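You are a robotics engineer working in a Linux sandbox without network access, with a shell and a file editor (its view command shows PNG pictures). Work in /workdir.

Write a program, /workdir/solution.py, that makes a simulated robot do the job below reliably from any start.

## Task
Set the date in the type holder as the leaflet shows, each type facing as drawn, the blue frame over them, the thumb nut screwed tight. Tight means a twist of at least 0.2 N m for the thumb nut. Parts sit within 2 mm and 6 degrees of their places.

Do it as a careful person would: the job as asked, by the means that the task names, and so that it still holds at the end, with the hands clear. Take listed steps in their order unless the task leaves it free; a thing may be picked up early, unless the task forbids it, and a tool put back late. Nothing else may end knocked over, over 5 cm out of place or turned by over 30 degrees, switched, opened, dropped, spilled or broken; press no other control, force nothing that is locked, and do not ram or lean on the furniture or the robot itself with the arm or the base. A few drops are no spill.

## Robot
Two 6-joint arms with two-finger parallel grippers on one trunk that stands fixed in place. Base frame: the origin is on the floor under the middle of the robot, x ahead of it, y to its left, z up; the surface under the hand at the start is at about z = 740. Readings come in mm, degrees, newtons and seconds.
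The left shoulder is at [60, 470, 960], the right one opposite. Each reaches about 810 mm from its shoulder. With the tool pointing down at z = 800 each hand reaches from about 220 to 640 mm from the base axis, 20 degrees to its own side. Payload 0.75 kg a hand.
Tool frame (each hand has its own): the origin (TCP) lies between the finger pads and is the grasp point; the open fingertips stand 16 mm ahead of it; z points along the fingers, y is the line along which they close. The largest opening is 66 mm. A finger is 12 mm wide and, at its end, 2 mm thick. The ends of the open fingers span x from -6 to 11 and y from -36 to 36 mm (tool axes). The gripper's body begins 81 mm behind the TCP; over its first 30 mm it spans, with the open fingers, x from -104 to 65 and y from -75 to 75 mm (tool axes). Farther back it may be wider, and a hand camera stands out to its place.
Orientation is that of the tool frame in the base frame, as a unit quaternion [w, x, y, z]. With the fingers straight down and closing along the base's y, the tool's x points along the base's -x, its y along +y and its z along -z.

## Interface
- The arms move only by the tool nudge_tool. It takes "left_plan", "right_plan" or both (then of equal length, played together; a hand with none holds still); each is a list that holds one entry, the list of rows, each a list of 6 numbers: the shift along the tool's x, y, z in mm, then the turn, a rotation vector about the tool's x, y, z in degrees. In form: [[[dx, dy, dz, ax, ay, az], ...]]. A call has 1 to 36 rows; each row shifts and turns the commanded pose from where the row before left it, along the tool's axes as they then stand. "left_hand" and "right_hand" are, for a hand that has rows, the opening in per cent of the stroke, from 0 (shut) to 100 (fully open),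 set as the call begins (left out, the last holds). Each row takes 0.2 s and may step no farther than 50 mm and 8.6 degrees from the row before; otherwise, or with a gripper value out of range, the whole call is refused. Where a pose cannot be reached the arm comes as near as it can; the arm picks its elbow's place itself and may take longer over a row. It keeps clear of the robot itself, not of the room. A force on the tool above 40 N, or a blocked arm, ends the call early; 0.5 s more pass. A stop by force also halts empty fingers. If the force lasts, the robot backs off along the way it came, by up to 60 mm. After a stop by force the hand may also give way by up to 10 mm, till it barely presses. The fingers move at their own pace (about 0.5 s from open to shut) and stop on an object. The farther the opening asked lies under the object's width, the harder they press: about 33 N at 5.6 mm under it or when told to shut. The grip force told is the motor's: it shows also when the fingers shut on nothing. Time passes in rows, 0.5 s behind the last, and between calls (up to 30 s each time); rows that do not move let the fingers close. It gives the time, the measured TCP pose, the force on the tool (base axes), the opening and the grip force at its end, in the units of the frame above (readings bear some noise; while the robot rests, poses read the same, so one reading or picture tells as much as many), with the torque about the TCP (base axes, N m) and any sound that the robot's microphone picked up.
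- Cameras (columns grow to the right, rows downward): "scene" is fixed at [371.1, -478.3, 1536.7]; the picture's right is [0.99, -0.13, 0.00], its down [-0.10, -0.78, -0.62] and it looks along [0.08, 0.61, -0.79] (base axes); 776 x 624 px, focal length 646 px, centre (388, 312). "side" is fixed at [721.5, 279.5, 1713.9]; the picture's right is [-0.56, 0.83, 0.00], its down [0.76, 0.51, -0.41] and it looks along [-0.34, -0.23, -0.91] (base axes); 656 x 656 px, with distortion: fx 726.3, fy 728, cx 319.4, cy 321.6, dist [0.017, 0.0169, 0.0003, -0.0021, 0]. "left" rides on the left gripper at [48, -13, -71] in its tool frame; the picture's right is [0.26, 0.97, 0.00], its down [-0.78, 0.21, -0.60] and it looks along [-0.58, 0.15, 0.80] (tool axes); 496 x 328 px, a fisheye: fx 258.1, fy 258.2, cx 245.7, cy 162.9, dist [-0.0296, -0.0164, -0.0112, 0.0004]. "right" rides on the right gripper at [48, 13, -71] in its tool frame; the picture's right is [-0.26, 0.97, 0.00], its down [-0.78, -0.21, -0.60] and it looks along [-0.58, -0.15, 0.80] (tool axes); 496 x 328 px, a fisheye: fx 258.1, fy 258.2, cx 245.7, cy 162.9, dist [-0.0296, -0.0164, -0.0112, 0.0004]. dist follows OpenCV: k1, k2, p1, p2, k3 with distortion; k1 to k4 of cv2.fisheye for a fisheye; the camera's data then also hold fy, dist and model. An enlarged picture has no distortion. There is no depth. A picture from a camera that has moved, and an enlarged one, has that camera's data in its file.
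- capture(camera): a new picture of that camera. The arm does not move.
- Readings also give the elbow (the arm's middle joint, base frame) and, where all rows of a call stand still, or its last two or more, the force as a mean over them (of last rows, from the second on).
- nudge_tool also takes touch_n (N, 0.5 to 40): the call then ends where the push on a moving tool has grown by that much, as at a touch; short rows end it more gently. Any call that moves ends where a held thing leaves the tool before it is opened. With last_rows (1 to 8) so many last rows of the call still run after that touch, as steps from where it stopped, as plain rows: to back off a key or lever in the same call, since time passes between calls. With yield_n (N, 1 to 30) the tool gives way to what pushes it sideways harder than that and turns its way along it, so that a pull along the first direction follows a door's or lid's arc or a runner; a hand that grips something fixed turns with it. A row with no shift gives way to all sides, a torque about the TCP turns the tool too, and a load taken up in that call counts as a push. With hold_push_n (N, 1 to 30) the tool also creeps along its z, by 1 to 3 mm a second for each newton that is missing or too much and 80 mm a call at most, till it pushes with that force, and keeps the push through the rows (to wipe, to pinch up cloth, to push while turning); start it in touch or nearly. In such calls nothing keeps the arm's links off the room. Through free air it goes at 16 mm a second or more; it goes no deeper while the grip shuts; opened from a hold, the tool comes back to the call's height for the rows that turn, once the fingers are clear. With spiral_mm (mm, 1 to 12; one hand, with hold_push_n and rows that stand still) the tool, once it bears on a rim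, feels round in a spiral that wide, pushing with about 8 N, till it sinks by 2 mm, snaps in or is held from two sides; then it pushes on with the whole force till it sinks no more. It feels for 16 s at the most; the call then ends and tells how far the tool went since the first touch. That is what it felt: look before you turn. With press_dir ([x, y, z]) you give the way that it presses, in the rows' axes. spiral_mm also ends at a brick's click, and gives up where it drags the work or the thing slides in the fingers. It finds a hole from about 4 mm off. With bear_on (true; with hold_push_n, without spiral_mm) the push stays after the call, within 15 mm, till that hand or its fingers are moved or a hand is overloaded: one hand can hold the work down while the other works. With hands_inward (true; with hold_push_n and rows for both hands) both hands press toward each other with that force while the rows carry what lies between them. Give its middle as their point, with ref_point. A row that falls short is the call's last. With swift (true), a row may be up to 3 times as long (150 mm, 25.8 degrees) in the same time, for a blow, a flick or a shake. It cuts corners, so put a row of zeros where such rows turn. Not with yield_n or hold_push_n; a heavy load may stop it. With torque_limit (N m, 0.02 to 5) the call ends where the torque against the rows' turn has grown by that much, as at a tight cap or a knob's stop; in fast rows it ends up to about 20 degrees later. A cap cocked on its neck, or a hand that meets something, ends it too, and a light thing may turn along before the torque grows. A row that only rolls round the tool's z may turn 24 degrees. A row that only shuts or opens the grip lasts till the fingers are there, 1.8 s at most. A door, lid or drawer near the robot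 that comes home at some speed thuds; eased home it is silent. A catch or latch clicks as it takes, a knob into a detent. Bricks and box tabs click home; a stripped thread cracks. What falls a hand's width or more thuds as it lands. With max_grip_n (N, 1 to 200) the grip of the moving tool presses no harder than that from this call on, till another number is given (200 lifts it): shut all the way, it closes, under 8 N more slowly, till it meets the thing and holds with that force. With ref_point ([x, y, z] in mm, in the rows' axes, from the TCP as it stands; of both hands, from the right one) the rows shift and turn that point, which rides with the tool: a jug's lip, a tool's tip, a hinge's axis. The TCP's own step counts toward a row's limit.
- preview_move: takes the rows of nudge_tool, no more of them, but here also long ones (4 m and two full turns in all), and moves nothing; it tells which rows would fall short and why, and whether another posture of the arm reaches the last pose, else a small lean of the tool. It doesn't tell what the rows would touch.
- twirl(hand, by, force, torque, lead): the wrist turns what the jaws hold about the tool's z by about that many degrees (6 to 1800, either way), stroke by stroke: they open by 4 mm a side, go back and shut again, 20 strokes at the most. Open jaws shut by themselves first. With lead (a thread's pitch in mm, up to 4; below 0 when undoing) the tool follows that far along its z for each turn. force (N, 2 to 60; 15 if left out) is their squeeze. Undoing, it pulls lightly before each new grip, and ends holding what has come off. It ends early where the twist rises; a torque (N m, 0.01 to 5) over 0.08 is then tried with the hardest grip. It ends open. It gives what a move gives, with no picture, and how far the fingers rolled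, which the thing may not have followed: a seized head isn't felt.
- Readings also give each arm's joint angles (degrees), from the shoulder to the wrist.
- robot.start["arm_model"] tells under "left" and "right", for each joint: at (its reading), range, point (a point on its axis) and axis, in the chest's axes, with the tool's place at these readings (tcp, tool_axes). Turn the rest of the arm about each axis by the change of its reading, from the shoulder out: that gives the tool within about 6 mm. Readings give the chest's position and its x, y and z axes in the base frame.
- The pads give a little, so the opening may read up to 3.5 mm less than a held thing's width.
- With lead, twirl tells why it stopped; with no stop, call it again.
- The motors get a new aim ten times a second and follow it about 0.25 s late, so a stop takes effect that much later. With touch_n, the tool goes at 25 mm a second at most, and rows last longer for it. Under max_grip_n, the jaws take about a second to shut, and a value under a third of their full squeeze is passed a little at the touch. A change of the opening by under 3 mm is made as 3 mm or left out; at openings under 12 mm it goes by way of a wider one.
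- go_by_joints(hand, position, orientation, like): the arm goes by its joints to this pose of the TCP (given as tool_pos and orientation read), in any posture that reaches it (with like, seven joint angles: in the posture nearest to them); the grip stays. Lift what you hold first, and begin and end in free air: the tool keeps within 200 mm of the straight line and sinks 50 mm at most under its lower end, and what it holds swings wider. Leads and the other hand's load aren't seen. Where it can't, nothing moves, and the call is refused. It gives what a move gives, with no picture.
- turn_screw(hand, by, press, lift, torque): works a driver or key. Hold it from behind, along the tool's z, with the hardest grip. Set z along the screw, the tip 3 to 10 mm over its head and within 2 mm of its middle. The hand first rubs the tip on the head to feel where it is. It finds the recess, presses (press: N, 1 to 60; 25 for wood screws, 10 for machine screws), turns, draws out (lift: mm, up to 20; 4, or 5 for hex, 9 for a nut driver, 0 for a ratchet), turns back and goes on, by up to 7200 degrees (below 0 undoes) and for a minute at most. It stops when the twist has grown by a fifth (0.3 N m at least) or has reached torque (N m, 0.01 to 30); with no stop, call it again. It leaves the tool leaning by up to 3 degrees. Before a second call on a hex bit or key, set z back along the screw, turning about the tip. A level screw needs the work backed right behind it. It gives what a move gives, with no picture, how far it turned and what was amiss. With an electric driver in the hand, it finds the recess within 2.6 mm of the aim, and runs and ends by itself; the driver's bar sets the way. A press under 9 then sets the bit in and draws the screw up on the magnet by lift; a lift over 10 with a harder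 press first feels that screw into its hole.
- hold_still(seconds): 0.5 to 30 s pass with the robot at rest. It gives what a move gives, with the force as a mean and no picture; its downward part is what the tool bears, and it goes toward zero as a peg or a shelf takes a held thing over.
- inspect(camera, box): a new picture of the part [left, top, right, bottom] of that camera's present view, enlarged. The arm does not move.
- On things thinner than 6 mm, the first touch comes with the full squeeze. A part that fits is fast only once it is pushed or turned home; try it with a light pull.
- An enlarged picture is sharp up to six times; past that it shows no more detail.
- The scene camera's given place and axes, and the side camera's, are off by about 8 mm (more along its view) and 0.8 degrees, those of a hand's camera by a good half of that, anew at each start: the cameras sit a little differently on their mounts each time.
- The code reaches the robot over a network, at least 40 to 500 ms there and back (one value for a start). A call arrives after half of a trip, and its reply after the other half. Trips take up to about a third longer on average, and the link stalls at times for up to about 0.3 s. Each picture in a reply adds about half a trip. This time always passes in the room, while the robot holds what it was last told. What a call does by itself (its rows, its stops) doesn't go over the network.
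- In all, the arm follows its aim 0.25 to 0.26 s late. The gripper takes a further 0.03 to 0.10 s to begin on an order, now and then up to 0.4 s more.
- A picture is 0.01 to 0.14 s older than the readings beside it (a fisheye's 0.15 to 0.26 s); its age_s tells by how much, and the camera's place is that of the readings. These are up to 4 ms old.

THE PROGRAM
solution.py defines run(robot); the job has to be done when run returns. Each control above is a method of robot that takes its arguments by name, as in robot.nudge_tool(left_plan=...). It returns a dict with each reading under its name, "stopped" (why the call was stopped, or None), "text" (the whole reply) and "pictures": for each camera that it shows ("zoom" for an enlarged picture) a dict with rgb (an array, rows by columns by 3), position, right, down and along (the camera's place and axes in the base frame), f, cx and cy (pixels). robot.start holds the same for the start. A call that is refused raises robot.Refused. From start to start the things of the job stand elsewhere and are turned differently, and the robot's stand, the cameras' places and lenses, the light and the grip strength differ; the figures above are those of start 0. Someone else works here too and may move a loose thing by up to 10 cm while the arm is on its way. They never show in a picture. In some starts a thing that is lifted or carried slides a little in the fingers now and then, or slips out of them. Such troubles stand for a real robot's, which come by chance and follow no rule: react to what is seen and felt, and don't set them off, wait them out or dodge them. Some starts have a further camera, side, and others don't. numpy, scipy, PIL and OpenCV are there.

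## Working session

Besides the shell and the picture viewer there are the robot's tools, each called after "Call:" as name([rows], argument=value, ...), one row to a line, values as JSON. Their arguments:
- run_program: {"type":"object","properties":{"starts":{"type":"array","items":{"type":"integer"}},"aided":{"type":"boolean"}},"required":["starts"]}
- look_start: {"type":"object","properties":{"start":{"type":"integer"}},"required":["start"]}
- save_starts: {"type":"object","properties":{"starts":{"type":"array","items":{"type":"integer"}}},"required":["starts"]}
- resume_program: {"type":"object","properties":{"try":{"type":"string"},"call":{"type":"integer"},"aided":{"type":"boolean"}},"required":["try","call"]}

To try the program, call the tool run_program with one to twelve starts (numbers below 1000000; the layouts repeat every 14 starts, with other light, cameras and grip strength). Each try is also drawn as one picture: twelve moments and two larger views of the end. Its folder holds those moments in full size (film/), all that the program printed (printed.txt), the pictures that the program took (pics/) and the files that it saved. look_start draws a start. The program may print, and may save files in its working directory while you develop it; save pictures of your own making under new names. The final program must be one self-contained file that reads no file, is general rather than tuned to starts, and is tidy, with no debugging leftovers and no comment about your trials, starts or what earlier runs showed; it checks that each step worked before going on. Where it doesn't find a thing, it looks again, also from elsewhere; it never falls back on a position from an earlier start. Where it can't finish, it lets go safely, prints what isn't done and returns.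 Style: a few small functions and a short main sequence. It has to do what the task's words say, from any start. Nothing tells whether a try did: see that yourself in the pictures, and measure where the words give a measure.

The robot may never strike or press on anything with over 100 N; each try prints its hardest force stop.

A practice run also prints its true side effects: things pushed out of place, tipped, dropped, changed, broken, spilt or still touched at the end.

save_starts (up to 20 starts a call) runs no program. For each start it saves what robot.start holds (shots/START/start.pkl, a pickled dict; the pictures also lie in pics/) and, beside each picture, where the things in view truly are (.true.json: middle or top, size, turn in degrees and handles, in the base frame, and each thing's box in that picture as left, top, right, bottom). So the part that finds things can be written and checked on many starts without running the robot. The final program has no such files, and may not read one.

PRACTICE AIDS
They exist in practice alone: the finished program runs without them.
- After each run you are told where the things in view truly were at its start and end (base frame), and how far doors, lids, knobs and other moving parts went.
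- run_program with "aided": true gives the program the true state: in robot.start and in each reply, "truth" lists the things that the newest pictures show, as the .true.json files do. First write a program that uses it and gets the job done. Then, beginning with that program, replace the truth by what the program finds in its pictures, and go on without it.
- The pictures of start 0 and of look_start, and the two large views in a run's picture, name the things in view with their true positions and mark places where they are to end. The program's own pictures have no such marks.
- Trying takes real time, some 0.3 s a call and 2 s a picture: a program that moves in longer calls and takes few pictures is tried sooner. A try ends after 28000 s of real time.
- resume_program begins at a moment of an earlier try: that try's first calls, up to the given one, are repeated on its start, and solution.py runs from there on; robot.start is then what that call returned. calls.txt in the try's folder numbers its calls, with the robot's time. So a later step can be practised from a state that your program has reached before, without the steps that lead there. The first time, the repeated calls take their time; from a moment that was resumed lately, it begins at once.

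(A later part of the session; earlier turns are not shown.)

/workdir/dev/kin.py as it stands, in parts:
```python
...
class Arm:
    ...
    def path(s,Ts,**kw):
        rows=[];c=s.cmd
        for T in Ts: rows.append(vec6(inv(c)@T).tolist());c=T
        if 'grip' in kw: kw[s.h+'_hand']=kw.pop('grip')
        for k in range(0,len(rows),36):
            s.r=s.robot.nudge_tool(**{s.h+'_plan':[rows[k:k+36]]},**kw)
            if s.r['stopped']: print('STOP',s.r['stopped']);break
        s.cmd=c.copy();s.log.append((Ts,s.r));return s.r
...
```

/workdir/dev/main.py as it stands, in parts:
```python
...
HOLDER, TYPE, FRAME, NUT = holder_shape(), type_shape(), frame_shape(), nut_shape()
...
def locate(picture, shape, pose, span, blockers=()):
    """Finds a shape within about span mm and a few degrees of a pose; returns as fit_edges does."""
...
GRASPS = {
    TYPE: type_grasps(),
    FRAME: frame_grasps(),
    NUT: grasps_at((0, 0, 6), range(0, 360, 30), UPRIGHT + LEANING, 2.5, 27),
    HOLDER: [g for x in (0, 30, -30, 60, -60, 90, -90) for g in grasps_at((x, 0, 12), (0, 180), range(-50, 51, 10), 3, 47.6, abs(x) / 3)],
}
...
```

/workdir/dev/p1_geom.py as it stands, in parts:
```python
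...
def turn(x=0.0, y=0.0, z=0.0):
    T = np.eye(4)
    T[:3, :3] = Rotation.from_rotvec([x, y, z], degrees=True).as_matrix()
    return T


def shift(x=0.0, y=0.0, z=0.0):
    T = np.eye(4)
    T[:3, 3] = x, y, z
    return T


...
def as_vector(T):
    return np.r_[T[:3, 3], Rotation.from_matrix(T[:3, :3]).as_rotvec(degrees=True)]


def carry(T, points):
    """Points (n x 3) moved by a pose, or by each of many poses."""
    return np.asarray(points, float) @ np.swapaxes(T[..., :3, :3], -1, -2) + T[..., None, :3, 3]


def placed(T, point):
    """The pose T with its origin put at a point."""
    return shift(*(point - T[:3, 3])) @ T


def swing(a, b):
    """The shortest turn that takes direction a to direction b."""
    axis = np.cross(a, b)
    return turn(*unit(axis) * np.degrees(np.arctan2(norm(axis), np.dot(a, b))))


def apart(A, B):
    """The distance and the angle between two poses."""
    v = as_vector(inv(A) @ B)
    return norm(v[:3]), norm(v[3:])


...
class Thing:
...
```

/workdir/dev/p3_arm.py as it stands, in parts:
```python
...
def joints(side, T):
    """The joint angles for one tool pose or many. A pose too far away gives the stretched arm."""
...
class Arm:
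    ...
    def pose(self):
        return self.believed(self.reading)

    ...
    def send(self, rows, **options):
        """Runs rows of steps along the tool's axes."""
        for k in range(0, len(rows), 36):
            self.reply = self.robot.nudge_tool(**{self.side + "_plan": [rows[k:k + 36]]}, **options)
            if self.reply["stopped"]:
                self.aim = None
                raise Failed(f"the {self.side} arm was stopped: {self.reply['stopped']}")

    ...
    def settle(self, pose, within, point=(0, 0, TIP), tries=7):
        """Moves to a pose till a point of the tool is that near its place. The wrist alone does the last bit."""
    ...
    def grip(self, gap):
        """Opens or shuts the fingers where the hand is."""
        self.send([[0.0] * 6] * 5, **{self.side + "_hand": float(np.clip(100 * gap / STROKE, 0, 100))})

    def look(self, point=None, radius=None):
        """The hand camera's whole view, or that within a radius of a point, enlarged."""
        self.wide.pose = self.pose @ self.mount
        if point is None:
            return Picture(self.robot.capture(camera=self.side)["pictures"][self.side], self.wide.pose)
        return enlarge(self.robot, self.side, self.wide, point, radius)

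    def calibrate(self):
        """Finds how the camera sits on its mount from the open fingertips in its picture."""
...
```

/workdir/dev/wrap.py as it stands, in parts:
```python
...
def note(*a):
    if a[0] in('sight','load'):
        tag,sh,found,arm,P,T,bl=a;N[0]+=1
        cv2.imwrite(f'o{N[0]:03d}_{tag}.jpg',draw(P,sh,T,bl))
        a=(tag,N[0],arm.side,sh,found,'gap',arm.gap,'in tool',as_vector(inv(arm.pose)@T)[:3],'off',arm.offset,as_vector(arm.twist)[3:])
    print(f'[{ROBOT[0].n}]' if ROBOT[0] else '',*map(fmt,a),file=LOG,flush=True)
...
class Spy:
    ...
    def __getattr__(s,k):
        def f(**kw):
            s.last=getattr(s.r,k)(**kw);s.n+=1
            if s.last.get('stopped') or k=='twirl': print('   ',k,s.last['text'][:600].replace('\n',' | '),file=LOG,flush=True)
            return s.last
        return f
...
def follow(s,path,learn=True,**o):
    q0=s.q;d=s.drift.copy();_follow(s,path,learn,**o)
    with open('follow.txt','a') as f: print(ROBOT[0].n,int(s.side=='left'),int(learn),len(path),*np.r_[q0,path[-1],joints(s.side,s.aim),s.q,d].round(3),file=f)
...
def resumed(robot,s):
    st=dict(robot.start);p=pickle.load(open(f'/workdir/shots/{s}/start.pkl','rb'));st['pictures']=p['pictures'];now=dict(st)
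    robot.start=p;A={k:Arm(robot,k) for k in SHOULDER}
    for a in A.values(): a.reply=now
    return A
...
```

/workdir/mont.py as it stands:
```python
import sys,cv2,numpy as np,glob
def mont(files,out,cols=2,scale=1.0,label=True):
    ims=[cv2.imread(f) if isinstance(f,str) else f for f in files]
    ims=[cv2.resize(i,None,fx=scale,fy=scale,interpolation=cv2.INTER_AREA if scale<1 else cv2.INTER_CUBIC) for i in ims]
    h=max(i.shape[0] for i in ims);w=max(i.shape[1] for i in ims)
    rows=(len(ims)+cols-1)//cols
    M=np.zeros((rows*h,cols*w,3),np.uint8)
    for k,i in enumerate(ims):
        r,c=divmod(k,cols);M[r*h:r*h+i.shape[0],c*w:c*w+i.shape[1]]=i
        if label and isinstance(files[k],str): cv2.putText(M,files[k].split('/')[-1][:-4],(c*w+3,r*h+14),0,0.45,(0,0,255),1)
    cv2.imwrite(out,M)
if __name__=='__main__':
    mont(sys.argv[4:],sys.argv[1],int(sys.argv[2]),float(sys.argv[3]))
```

View /workdir/v/a.png

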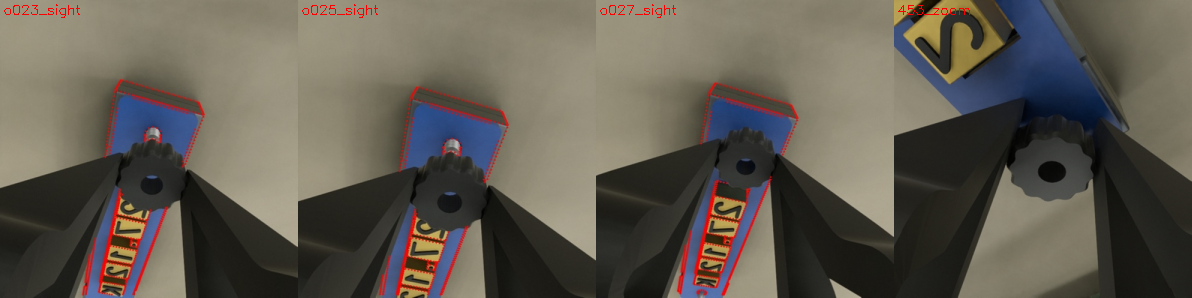

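```bash
cd /workdir; tail -5 runs/018_start0/calls.txt; python3 - <<'E'
s=open('/workdir/dev/wrap.py').read()
s=s.replace("print('   ',k,s.last['text'][:600].replace('\\n',' | '),file=LOG,flush=True)","print('   ',k,' | '.join(l for l in s.last['text'].split('\\n') if not l.startswith(('left_','right_','chest'))),{k:v for k,v in s.last.items() if not k.startswith(('left_','right_','chest','text','pict','truth','time'))},file=LOG,flush=True)")
open('/workdir/dev/wrap.py','w').write(s)
E
cat > solution.py <<'E'
import sys;sys.path.insert(0,'/workdir/dev')
from wrap import *
def run(robot):
    robot=Spy(robot);A=resumed(robot,0);a=A['left']
    def st(tag):
        r=robot.inspect(camera='scene',box=[230,300,360,404]);n=[t for t in r['truth'] if 'nut' in t['name']] if isinstance(r['truth'],list) else r['truth']
        note(tag,a.q,as_vector(a.reading)[:3],a.gap,a.reply['left_ft_torque'],a.reply['left_contact_force'],[(t['centre'],t['yaw'],t['tilt']) for t in n])
    st('start')
    for k in range(4):
        a.reply=robot.twirl(hand=a.side,by=720,force=15,torque=0.3,lead=1.25);st('after')
        a.look(carry(a.pose,[(0,0,10)])[0],40)
E
```

```text
400 652.3 s nudge_tool
401 653.7 s nudge_tool
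402 654.6 s nudge_tool
403 735.0 s twirl
404 735.1 s inspect
```

Call:
resume_program(try="018_start0", call=402, aided=true)

```text
start 0: the program ran to its end; ended at 922 s after 13 calls; force stops 0; side effects: date frame is still touched; picture: runs/019_start0/film.png
truly, at the start (base frame, mm): type holder middle [415.0, 55.0, 761.0], turned 174.0 degrees; figure one type middle [605.0, -212.0, 755.0], turned -118.0 degrees; letter kay type middle [422.0, -40.0, 755.0], turned 62.0 degrees; figure two type middle [591.0, -92.0, 755.0], turned 170.0 degrees; figure seven type middle [472.0, 137.0, 755.0], turned 54.0 degrees; figure two type middle [335.0, -227.0, 755.0], turned -83.0 degrees; blue clamp frame middle [455.0, 361.0, 758.0], turned -74.0 degrees; thumb nut middle [604.0, 59.0, 746.0], turned -75.0 degrees; figure five type middle [476.0, -76.0, 763.0], turned -90.0 degrees; frame rest middle [455.0, 361.0, 748.0], turned -74.0 degrees; type board middle [505.0, -145.0, 744.0], turned -90.0 degrees; figure three type middle [534.0, -145.0, 763.0], turned -90.0 degrees
truly, at the end (base frame, mm): type holder middle [415.0, 55.0, 761.0], turned 174.0 degrees; figure one type middle [383.0, 59.0, 767.0], turned 174.0 degrees; letter kay type middle [427.0, 54.0, 767.0], turned 174.0 degrees; figure two type middle [338.0, 63.0, 767.0], turned 173.0 degrees; figure seven type middle [357.0, 62.0, 767.0], turned 173.0 degrees; figure two type middle [402.0, 57.0, 767.0], turned 173.0 degrees; blue clamp frame middle [383.0, 59.0, 768.0], turned 173.0 degrees; thumb nut middle [295.0, 69.0, 780.0], turned -62.0 degrees; figure five type middle [476.0, -76.0, 763.0], turned -90.0 degrees; type board middle [505.0, -145.0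, 744.0], turned -90.0 degrees; figure three type middle [534.0, -145.0, 763.0], turned -90.0 degrees; frame rest middle [455.0, 361.0, 748.0], turned -74.0 degrees
```

```bash
cd /workdir/runs/019_start0; cut -c1-600 log.txt; python3 ../../mont.py ../../v/a.png 3 0.5 $(ls pics/*.png | tail -9 | sed -n '1p;2p;3p;7p;8p;9p')
```

```text
[1] start [-58.7  33.9  91.6  -4.2  52.1 -51.5] [294.4  62.5 801.8] 25.20 [0.33, -0.04, 0.0] [0.1, 0.2, -0.4] [([295.0, 67.0, 784.0], 20.0, 0)]
    twirl time_s: 740.3 | fingers rolled: 684.0 | strokes: 6 | stopped: the twist at the wrist rose to the torque asked for {'stopped': 'the twist at the wrist rose to the torque asked for', 'fingers rolled': 684.0, 'strokes': 6}
[3] after [-58.6  35.8  91.7  -4.5  50.4 130.1] [294.1  62.6 786.5] 65.90 [0.09, 0.0, -0.11] [1.6, -0.8, -0.4] [([295.0, 69.0, 781.0], 19.0, 0)]
    twirl time_s: 784.2 | fingers rolled: 0.0 | strokes: 0 | stopped: the grip shut on nothing {'stopped': 'the grip shut on nothing', 'fingers rolled': 0.0, 'strokes': 0}
[6] after [-58.5  35.8  90.4  -4.9  52.1  -2.5] [295.3  60.2 791.7] 26.00 [0.02, -0.09, 0.05] [-1.3, 2.3, 3.3] [([295.0, 69.0, 781.0], 18.0, 0)]
    twirl time_s: 847.6 | fingers rolled: 233.0 | strokes: 4 {'stopped': None, 'fingers rolled': 233.0, 'strokes': 4}
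[9] after [-59.   35.9  90.2  -3.5  54.2 171.8] [291.6  65.4 791.3] 65.70 [0.0, 0.05, 0.1] [-0.5, 0.2, -1.0] [([295.0, 69.0, 780.0], 141.0, 0)]
    twirl time_s: 922.0 | fingers rolled: 208.0 | strokes: 4 {'stopped': None, 'fingers rolled': 208.0, 'strokes': 4}
[12] after [-60.   37.4  87.4  -2.9  56.  172.2] [289.5  56.1 790.6] 65.50 [0.22, -0.11, 0.13] [0.4, -2.2, 5.1] [([295.0, 69.0, 780.0], -62.0, 0)]
```

View /workdir/v/a.png

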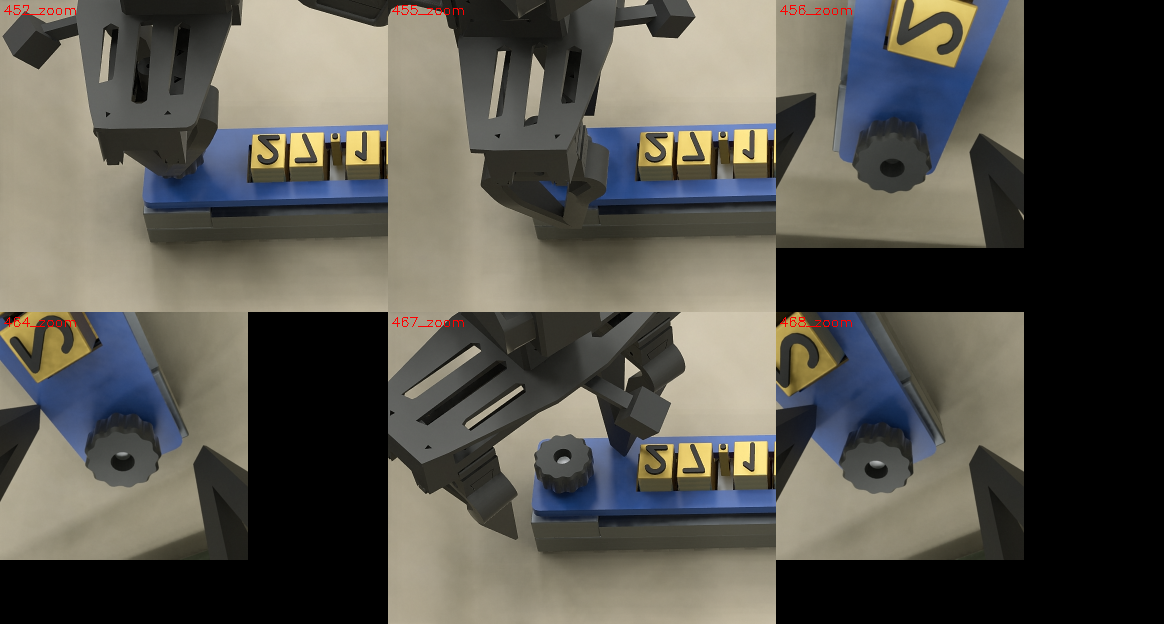

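```bash
cd /workdir; cat > solution.py <<'E'
import sys;sys.path.insert(0,'/workdir/dev')
from wrap import *
def run(robot):
    robot=Spy(robot);A=resumed(robot,0);a=A['left']
    np.set_printoptions(precision=2)
    def st(tag,pic=True):
        n=[]
        if pic:
            r=robot.inspect(camera='scene',box=[230,300,360,404]);n=[t for t in r['truth'] if 'nut' in t['name'] or 'holder' in t['name']]
        note(tag,a.q[5],as_vector(a.reading)[:3],a.gap,a.reply['left_ft_torque'][2],a.reply['left_contact_force'],[(t['centre'],t['yaw']) for t in n])
    st('start');q=a.q;T=a.reading
    a.grip(35)
    for k in range(10):
        q=joints('left',shift(z=-1.04*k)@T);q[5]=-51.5-90
        a.follow([a.q+(q-a.q)*s for s in np.linspace(0,1,12)[1:]]);a.grip(0);st('gripped',False)
        try: a.send([[0,0,0.04,0,0,12]]*25,torque_limit=0.15);a.aim=a.aim@turn(z=300)@shift(z=1)
        except Failed as e: st('stop');break
        st('turned');a.grip(35)
    for k in range(16):
        a.send([[0,0,0,0,0,2.5]]+[[0]*6]*2);st('step',k%5==4)
    a.grip(35);st('open')
    a.send([[0,0,-10,0,0,0]]*4)
E
```

```text
(no output)
```

Call:
resume_program(try="018_start0", call=402, aided=true)

```text
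start 0: the program ran to its end; ended at 850 s after 71 calls; force stops 0; side effects: none; picture: runs/020_start0/film.png
truly, at the start (base frame, mm): type holder middle [415.0, 55.0, 761.0], turned 174.0 degrees; figure one type middle [605.0, -212.0, 755.0], turned -118.0 degrees; letter kay type middle [422.0, -40.0, 755.0], turned 62.0 degrees; figure two type middle [591.0, -92.0, 755.0], turned 170.0 degrees; figure seven type middle [472.0, 137.0, 755.0], turned 54.0 degrees; figure two type middle [335.0, -227.0, 755.0], turned -83.0 degrees; blue clamp frame middle [455.0, 361.0, 758.0], turned -74.0 degrees; thumb nut middle [604.0, 59.0, 746.0], turned -75.0 degrees; figure five type middle [476.0, -76.0, 763.0], turned -90.0 degrees; frame rest middle [455.0, 361.0, 748.0], turned -74.0 degrees; type board middle [505.0, -145.0, 744.0], turned -90.0 degrees; figure three type middle [534.0, -145.0, 763.0], turned -90.0 degrees
truly, at the end (base frame, mm): type holder middle [415.0, 55.0, 761.0], turned 173.0 degrees; figure one type middle [384.0, 59.0, 767.0], turned 173.0 degrees; letter kay type middle [428.0, 54.0, 767.0], turned 173.0 degrees; figure two type middle [339.0, 64.0, 767.0], turned 173.0 degrees; figure seven type middle [357.0, 62.0, 767.0], turned 173.0 degrees; figure two type middle [403.0, 57.0, 767.0], turned 173.0 degrees; blue clamp frame middle [383.0, 59.0, 768.0], turned 173.0 degrees; thumb nut middle [296.0, 70.0, 776.0], turned 3.0 degrees; figure five type middle [476.0, -76.0, 763.0], turned -90.0 degrees; type board middle [505.0, -145.0, 744.0], turned -90.0 degrees; figure three type middle [534.0, -145.0, 763.0], turned -90.0 degrees; frame rest middle [455.0, 361.0, 748.0], turned -74.0 degrees
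```

```bash
cd /workdir/runs/020_start0; cut -c1-250 log.txt
```

```text
[1] start -51.48 [294.4  62.5 801.8] 25.20 0.00 [0.1, 0.2, -0.4] [([415.0, 55.0, 761.0], 174.0), ([295.0, 67.0, 784.0], 20.0)]
[5] gripped -141.48 [293.1  63.4 801.1] 25.20 -0.04 [0.7, -2.3, 1.5] []
[7] turned 157.71 [292.2  64.2 800.8] 25.00 0.14 [1.3, -2.7, 2.4] [([415.0, 55.0, 761.0], 174.0), ([295.0, 68.0, 783.0], 77.0)]
[11] gripped -141.85 [293.1  61.1 800.2] 26.50 0.04 [-1.6, 2.7, 3.2] []
[13] turned 157.39 [294.8  62.5 799.3] 26.20 0.11 [-2.8, 2.6, -1.0] [([415.0, 55.0, 761.0], 174.0), ([295.0, 68.0, 782.0], 137.0)]
[17] gripped -142.07 [293.2  63.8 800.9] 26.50 -0.07 [-1.2, 0.5, 0.3] []
[19] turned 157.09 [293.6  63.7 800.8] 25.20 0.12 [0.2, -3.0, -0.7] [([415.0, 55.0, 761.0], 174.0), ([295.0, 69.0, 781.0], -151.0)]
[23] gripped -141.85 [293.   61.6 799.4] 26.00 -0.06 [-0.9, 1.7, 3.9] []
[25] turned 157.08 [295.5  62.8 798.1] 25.60 0.14 [-3.6, 6.0, -0.4] [([415.0, 55.0, 761.0], 174.0), ([295.0, 69.0, 780.0], -92.0)]
[29] gripped -141.84 [293.   65.3 795.7] 26.70 -0.05 [1.9, -3.2, -0.5] []
[31] turned 157.59 [291.8  66.7 795.5] 26.70 0.11 [1.1, -3.4, 0.3] [([415.0, 56.0, 761.0], 173.0), ([295.0, 71.0, 779.0], -28.0)]
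[35] gripped -141.83 [292.6  62.7 797.2] 25.00 -0.08 [-4.5, 5.3, 0.7] []
[37] turned 157.27 [295.6  63.8 796.2] 25.00 0.14 [-1.7, 1.9, 1.0] [([415.0, 56.0, 761.0], 173.0), ([295.0, 70.0, 778.0], 34.0)]
[41] gripped -142.03 [292.6  65.  794.4] 26.70 0.02 [-2.1, 3.8, 0.3] []
[43] turned 157.67 [292.9  65.3 793.9] 26.70 0.05 [-0.5, 0.1, 0.0] [([415.0, 56.0, 761.0], 173.0), ([295.0, 70.0, 777.0], 92.0)]
[47] gripped -141.91 [292.5  61.2 795.9] 25.20 -0.12 [-1.8, 3.0, 1.2] []
    nudge_tool time_s: 826.9 | left joints allow a turn about the tool's z of: [200.0, -140.0] | stopped in row 12 (left hand): the torque grew by the amount asked; the commanded pose is now the measured one {'stopped': 'stopped in row 12 (left hand)
[49] stop -29.64 [287.5  68.1 796.1] 23.30 -0.25 [-1.5, 2.7, 3.6] [([415.0, 56.0, 761.0], 173.0), ([296.0, 70.0, 776.0], 14.0)]
[50] step -27.70 [287.2  68.5 796.1] 22.90 0.16 [-3.6, 3.4, 2.0] []
[51] step -26.01 [287.   68.7 795.9] 22.70 0.29 [-1.0, 0.8, 4.8] []
[52] step -23.61 [286.8  69.2 795.9] 22.30 0.26 [-2.5, 2.9, 5.6] []
[53] step -20.90 [286.8  69.7 796.1] 21.80 0.22 [-0.4, -1.2, 5.7] []
[55] step -18.03 [286.6  70.2 796.1] 21.60 0.31 [-1.3, 1.1, 6.1] [([415.0, 56.0, 761.0], 173.0), ([296.0, 70.0, 776.0], 13.0)]
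[56] step -15.60 [286.5  70.7 796. ] 21.40 0.34 [-2.6, 3.0, 7.8] []
[57] step -13.45 [286.4  71.  796. ] 21.40 0.43 [-1.4, 0.0, 8.1] []
[58] step -11.33 [286.2  71.3 796.1] 21.20 0.32 [-0.4, 1.0, 7.6] []
[59] step -8.57 [286.4  71.8 796. ] 21.00 0.41 [-2.4, 2.3, 7.9] []
[61] step -6.52 [286.8  72.1 796. ] 21.00 0.49 [-3.6, 3.9, 5.7] [([415.0, 56.0, 761.0], 173.0), ([296.0, 70.0, 776.0], 8.0)]
[62] step -3.97 [287.1  72.4 795.9] 21.00 0.58 [-1.4, 2.3, 8.0] []
[63] step -0.87 [287.6  72.7 795.9] 20.60 -0.01 [-4.0, 6.6, 6.7] []
[64] step 1.97 [287.7  74.6 796. ] 17.20 0.03 [-3.9, 10.0, 6.0] []
[65] step 4.33 [288.   75.1 796. ] 16.40 0.07 [-4.5, 10.8, 8.4] []
[67] step 6.92 [288.   75.7 795.7] 15.30 0.15 [-3.8, 8.4, 11.2] [([415.0, 55.0, 761.0], 173.0), ([296.0, 70.0, 776.0], 3.0)]
[68] step 9.12 [288.3  76.1 795.7] 14.70 0.14 [-5.1, 9.1, 9.8] []
[70] open 9.98 [290.2  71.  796.6] 34.60 0.02 [-3.0, 5.4, 1.1] [([415.0, 55.0, 761.0], 173.0), ([296.0, 70.0, 776.0], 3.0)]
```

```bash
cd /workdir; cat > solution.py <<'E'
import sys;sys.path.insert(0,'/workdir/dev')
from wrap import *
def run(robot):
    robot=Spy(robot);A=resumed(robot,0);a=A['left']
    np.set_printoptions(precision=2)
    def st(tag,pic=True):
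        n=[]
        if pic:
            r=robot.inspect(camera='scene',box=[230,300,360,404]);n=[t for t in r['truth'] if 'nut' in t['name'] or 'holder' in t['name']]
        note(tag,a.q[5],as_vector(a.reading)[:3],a.gap,a.reply['left_ft_torque'][2],a.reply['left_contact_force'],[(t['centre'][:2],t['yaw']) for t in n])
    a.send([[0,0,0,0,0,10]]*6);st('turned');a.grip(66);note(a.calibrate())
    nut=Thing(NUT,shift(295,70,770.2))
    P=a.look(carry(a.pose,[(0,0,12)])[0],30)
    T,f=max((locate(P,NUT,nut.pose@turn(z=z),12,[a.fingers]) for z in (0,10,20)),key=lambda r:r[1])
    note('sight',NUT,f,a,P,T,[a.fingers])
    tool=min((T@turn(z=z)@GRASPS[NUT][0].tool for z in range(0,360,30)),key=lambda t:apart(t,a.pose)[1])
    tool=placed(swing(tool[:3,2],a.pose[:3,2])@tool,tool[:3,3])
    a.grip(36);a.settle(tool,0.6);a.grip(0);st('gripped')
    for k in range(24):
        a.send([[0,0,0,0,0,3]]+[[0]*6]*1);st('step',k>3)
        if k in(12,18): a.look(carry(a.pose,[(0,0,12)])[0],25)
    a.grip(35);st('open')
E
```

```text
(no output)
```

Call:
resume_program(try="020_start0", call=449, aided=true)

```text
start 0: the program ran to its end; ended at 862 s after 58 calls; force stops 0; side effects: none; picture: runs/021_start0/film.png
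truly, at the start (base frame, mm): type holder middle [415.0, 55.0, 761.0], turned 174.0 degrees; figure one type middle [605.0, -212.0, 755.0], turned -118.0 degrees; letter kay type middle [422.0, -40.0, 755.0], turned 62.0 degrees; figure two type middle [591.0, -92.0, 755.0], turned 170.0 degrees; figure seven type middle [472.0, 137.0, 755.0], turned 54.0 degrees; figure two type middle [335.0, -227.0, 755.0], turned -83.0 degrees; blue clamp frame middle [455.0, 361.0, 758.0], turned -74.0 degrees; thumb nut middle [604.0, 59.0, 746.0], turned -75.0 degrees; figure five type middle [476.0, -76.0, 763.0], turned -90.0 degrees; frame rest middle [455.0, 361.0, 748.0], turned -74.0 degrees; type board middle [505.0, -145.0, 744.0], turned -90.0 degrees; figure three type middle [534.0, -145.0, 763.0], turned -90.0 degrees
truly, at the end (base frame, mm): type holder middle [415.0, 57.0, 761.0], turned 172.0 degrees; figure one type middle [383.0, 62.0, 767.0], turned 172.0 degrees; letter kay type middle [427.0, 56.0, 767.0], turned 172.0 degrees; figure two type middle [339.0, 68.0, 767.0], turned 172.0 degrees; figure seven type middle [357.0, 65.0, 767.0], turned 172.0 degrees; figure two type middle [402.0, 59.0, 767.0], turned 172.0 degrees; blue clamp frame middle [383.0, 62.0, 768.0], turned 172.0 degrees; thumb nut middle [296.0, 74.0, 776.0], turned 8.0 degrees; figure five type middle [476.0, -76.0, 763.0], turned -90.0 degrees; type board middle [505.0, -145.0, 744.0], turned -90.0 degrees; figure three type middle [534.0, -145.0, 763.0], turned -90.0 degrees; frame rest middle [455.0, 361.0, 748.0], turned -74.0 degrees
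```

```bash
cd /workdir/runs/021_start0; cut -c1-160 log.txt; python3 - <<'E'
import glob,json,sys
sys.path.insert(0,'/workdir');from mont import mont
import cv2
f=[x for x in sorted(glob.glob('pics/*.png')) if cv2.imread(x).shape[0]==496][-2:]
mont(glob.glob('o0*.jpg')+f,'../../v/a.png',3,0.7)
E
```

```text
[2] turned -82.67 [289.2  63.4 795.9] 25.00 0.14 [-5.0, 5.8, 7.2] [([415.0, 56.0], 173.0), ([296.0, 70.0], 72.0)]
[4] 1.00
[5] sight 1 left NUT 0.72 gap 65.90 in tool [-3.91  4.69 21.89] off [0. 0. 0.] [0. 0. 0.]
[10] gripped -68.18 [294.3  65.8 793. ] 25.60 -0.02 [2.8, -6.8, -0.1] [([415.0, 56.0], 173.0), ([296.0, 70.0], 72.0)]
[11] step -65.69 [294.2  65.8 793. ] 25.60 0.09 [3.7, -8.1, 0.2] []
[12] step -62.35 [294.1  65.7 793. ] 25.40 0.00 [4.6, -7.9, -0.3] []
[13] step -59.66 [294.1  65.7 793. ] 25.40 0.07 [4.2, -8.2, 0.7] []
[14] step -56.63 [294.2  65.7 793. ] 25.40 0.06 [4.3, -10.1, 0.3] []
[16] step -53.63 [294.3  65.7 792.9] 25.40 0.10 [5.2, -9.9, 0.0] [([415.0, 56.0], 173.0), ([296.0, 70.0], 60.0)]
[18] step -51.01 [294.2  65.8 793. ] 25.40 0.16 [2.6, -6.1, -0.4] [([415.0, 56.0], 173.0), ([296.0, 70.0], 57.0)]
[20] step -47.05 [294.2  66.1 793.3] 25.40 0.07 [2.8, -6.3, -0.8] [([415.0, 56.0], 173.0), ([296.0, 71.0], 53.0)]
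[22] step -44.61 [294.3  66.7 793.2] 25.40 0.09 [4.0, -7.1, -0.7] [([415.0, 56.0], 173.0), ([295.0, 71.0], 51.0)]
[24] step -41.53 [294.3  66.7 793.2] 25.20 0.12 [4.7, -7.5, 0.0] [([415.0, 56.0], 173.0), ([296.0, 71.0], 48.0)]
[26] step -38.82 [294.3  66.7 793.3] 25.20 0.10 [3.7, -7.2, 0.5] [([415.0, 56.0], 173.0), ([296.0, 71.0], 45.0)]
[28] step -35.56 [294.4  66.7 793.2] 25.20 0.10 [2.8, -9.3, 0.0] [([415.0, 56.0], 173.0), ([295.0, 71.0], 42.0)]
[30] step -32.92 [294.4  68.1 793. ] 25.20 0.15 [1.6, -3.1, -0.5] [([415.0, 57.0], 172.0), ([296.0, 73.0], 40.0)]
[32] step -29.90 [294.4  68.1 793. ] 25.20 0.13 [0.3, -4.5, 0.1] [([415.0, 57.0], 172.0), ([296.0, 73.0], 37.0)]
[35] step -26.98 [294.4  68.2 793. ] 25.20 0.15 [-1.2, 0.5, 0.2] [([415.0, 57.0], 172.0), ([296.0, 73.0], 34.0)]
[37] step -23.81 [294.4  68.2 793.1] 25.20 0.15 [0.1, -2.7, 0.4] [([415.0, 57.0], 172.0), ([296.0, 73.0], 31.0)]
[39] step -21.10 [294.4  68.3 793.1] 25.20 0.17 [0.3, -2.9, 0.0] [([415.0, 57.0], 172.0), ([296.0, 74.0], 28.0)]
[41] step -18.01 [294.4  68.3 793.2] 25.20 0.19 [-1.0, 0.3, 0.0] [([415.0, 57.0], 172.0), ([296.0, 74.0], 25.0)]
[43] step -15.11 [294.3  68.3 793.2] 25.20 0.26 [-0.5, -0.3, 1.3] [([415.0, 57.0], 172.0), ([296.0, 74.0], 22.0)]
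[45] step -11.61 [294.2  68.  793.1] 25.20 0.21 [0.6, -2.2, 0.1] [([415.0, 57.0], 172.0), ([296.0, 73.0], 20.0)]
[48] step -8.75 [294.3  68.7 793.4] 25.20 0.18 [2.3, -4.0, -0.3] [([415.0, 57.0], 172.0), ([296.0, 74.0], 17.0)]
[50] step -5.97 [294.2  68.7 793.5] 25.00 0.29 [-0.7, 0.1, -0.1] [([415.0, 57.0], 172.0), ([296.0, 74.0], 15.0)]
[52] step -3.11 [294.1  68.7 793.5] 25.00 0.35 [-1.1, 0.6, 0.4] [([415.0, 57.0], 172.0), ([296.0, 74.0], 12.0)]
[54] step 0.44 [294.1  68.7 793.5] 25.00 0.24 [-0.5, -2.4, -0.6] [([415.0, 57.0], 172.0), ([296.0, 74.0], 10.0)]
[56] step 2.76 [294.   68.8 793.5] 25.00 0.44 [-1.7, -0.3, 0.8] [([415.0, 57.0], 172.0), ([296.0, 74.0], 8.0)]
[58] open 3.55 [294.4  68.8 793.7] 35.10 0.12 [-0.3, -1.0, -1.9] [([415.0, 57.0], 172.0), ([296.0, 74.0], 8.0)]
```

View /workdir/v/a.png

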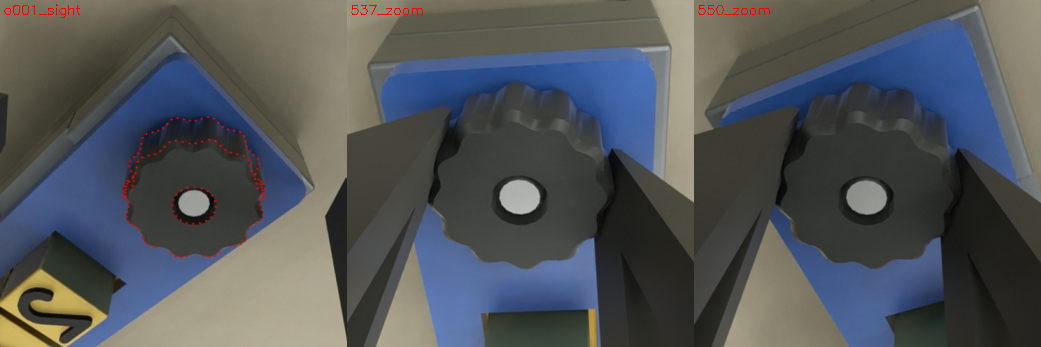

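```bash
cd /workdir; ls; ls dev; wc -l dev/*.py
```

```text
__pycache__
dev
mont.py
pics
runs
shots
solution.py
start0
v
__pycache__
build.py
exp_full.py
fD.pkl
fit_finger.py
fit_holder.py
fit_parts.py
hv.pkl
hv2.pkl
id0.pkl
id22.pkl
kin.py
main.py
p1_geom.py
p2_vision.py
p3_arm.py
p5_plan.py
p6_work.py
t1.py
t2.py
t3.py
t4.py
t5.py
t6.py
t7.py
tv.pkl
util.py
vis.py
wrap.py
     2 dev/build.py
    42 dev/exp_full.py
    66 dev/fit_finger.py
    34 dev/fit_holder.py
    41 dev/fit_parts.py
    57 dev/kin.py
   972 dev/main.py
   290 dev/p1_geom.py
   195 dev/p2_vision.py
   210 dev/p3_arm.py
   151 dev/p5_plan.py
   128 dev/p6_work.py
    12 dev/t1.py
    23 dev/t2.py
    11 dev/t3.py
    33 dev/t4.py
    19 dev/t5.py
    25 dev/t6.py
    11 dev/t7.py
    10 dev/util.py
   103 dev/vis.py
    61 dev/wrap.py
  2496 total
```

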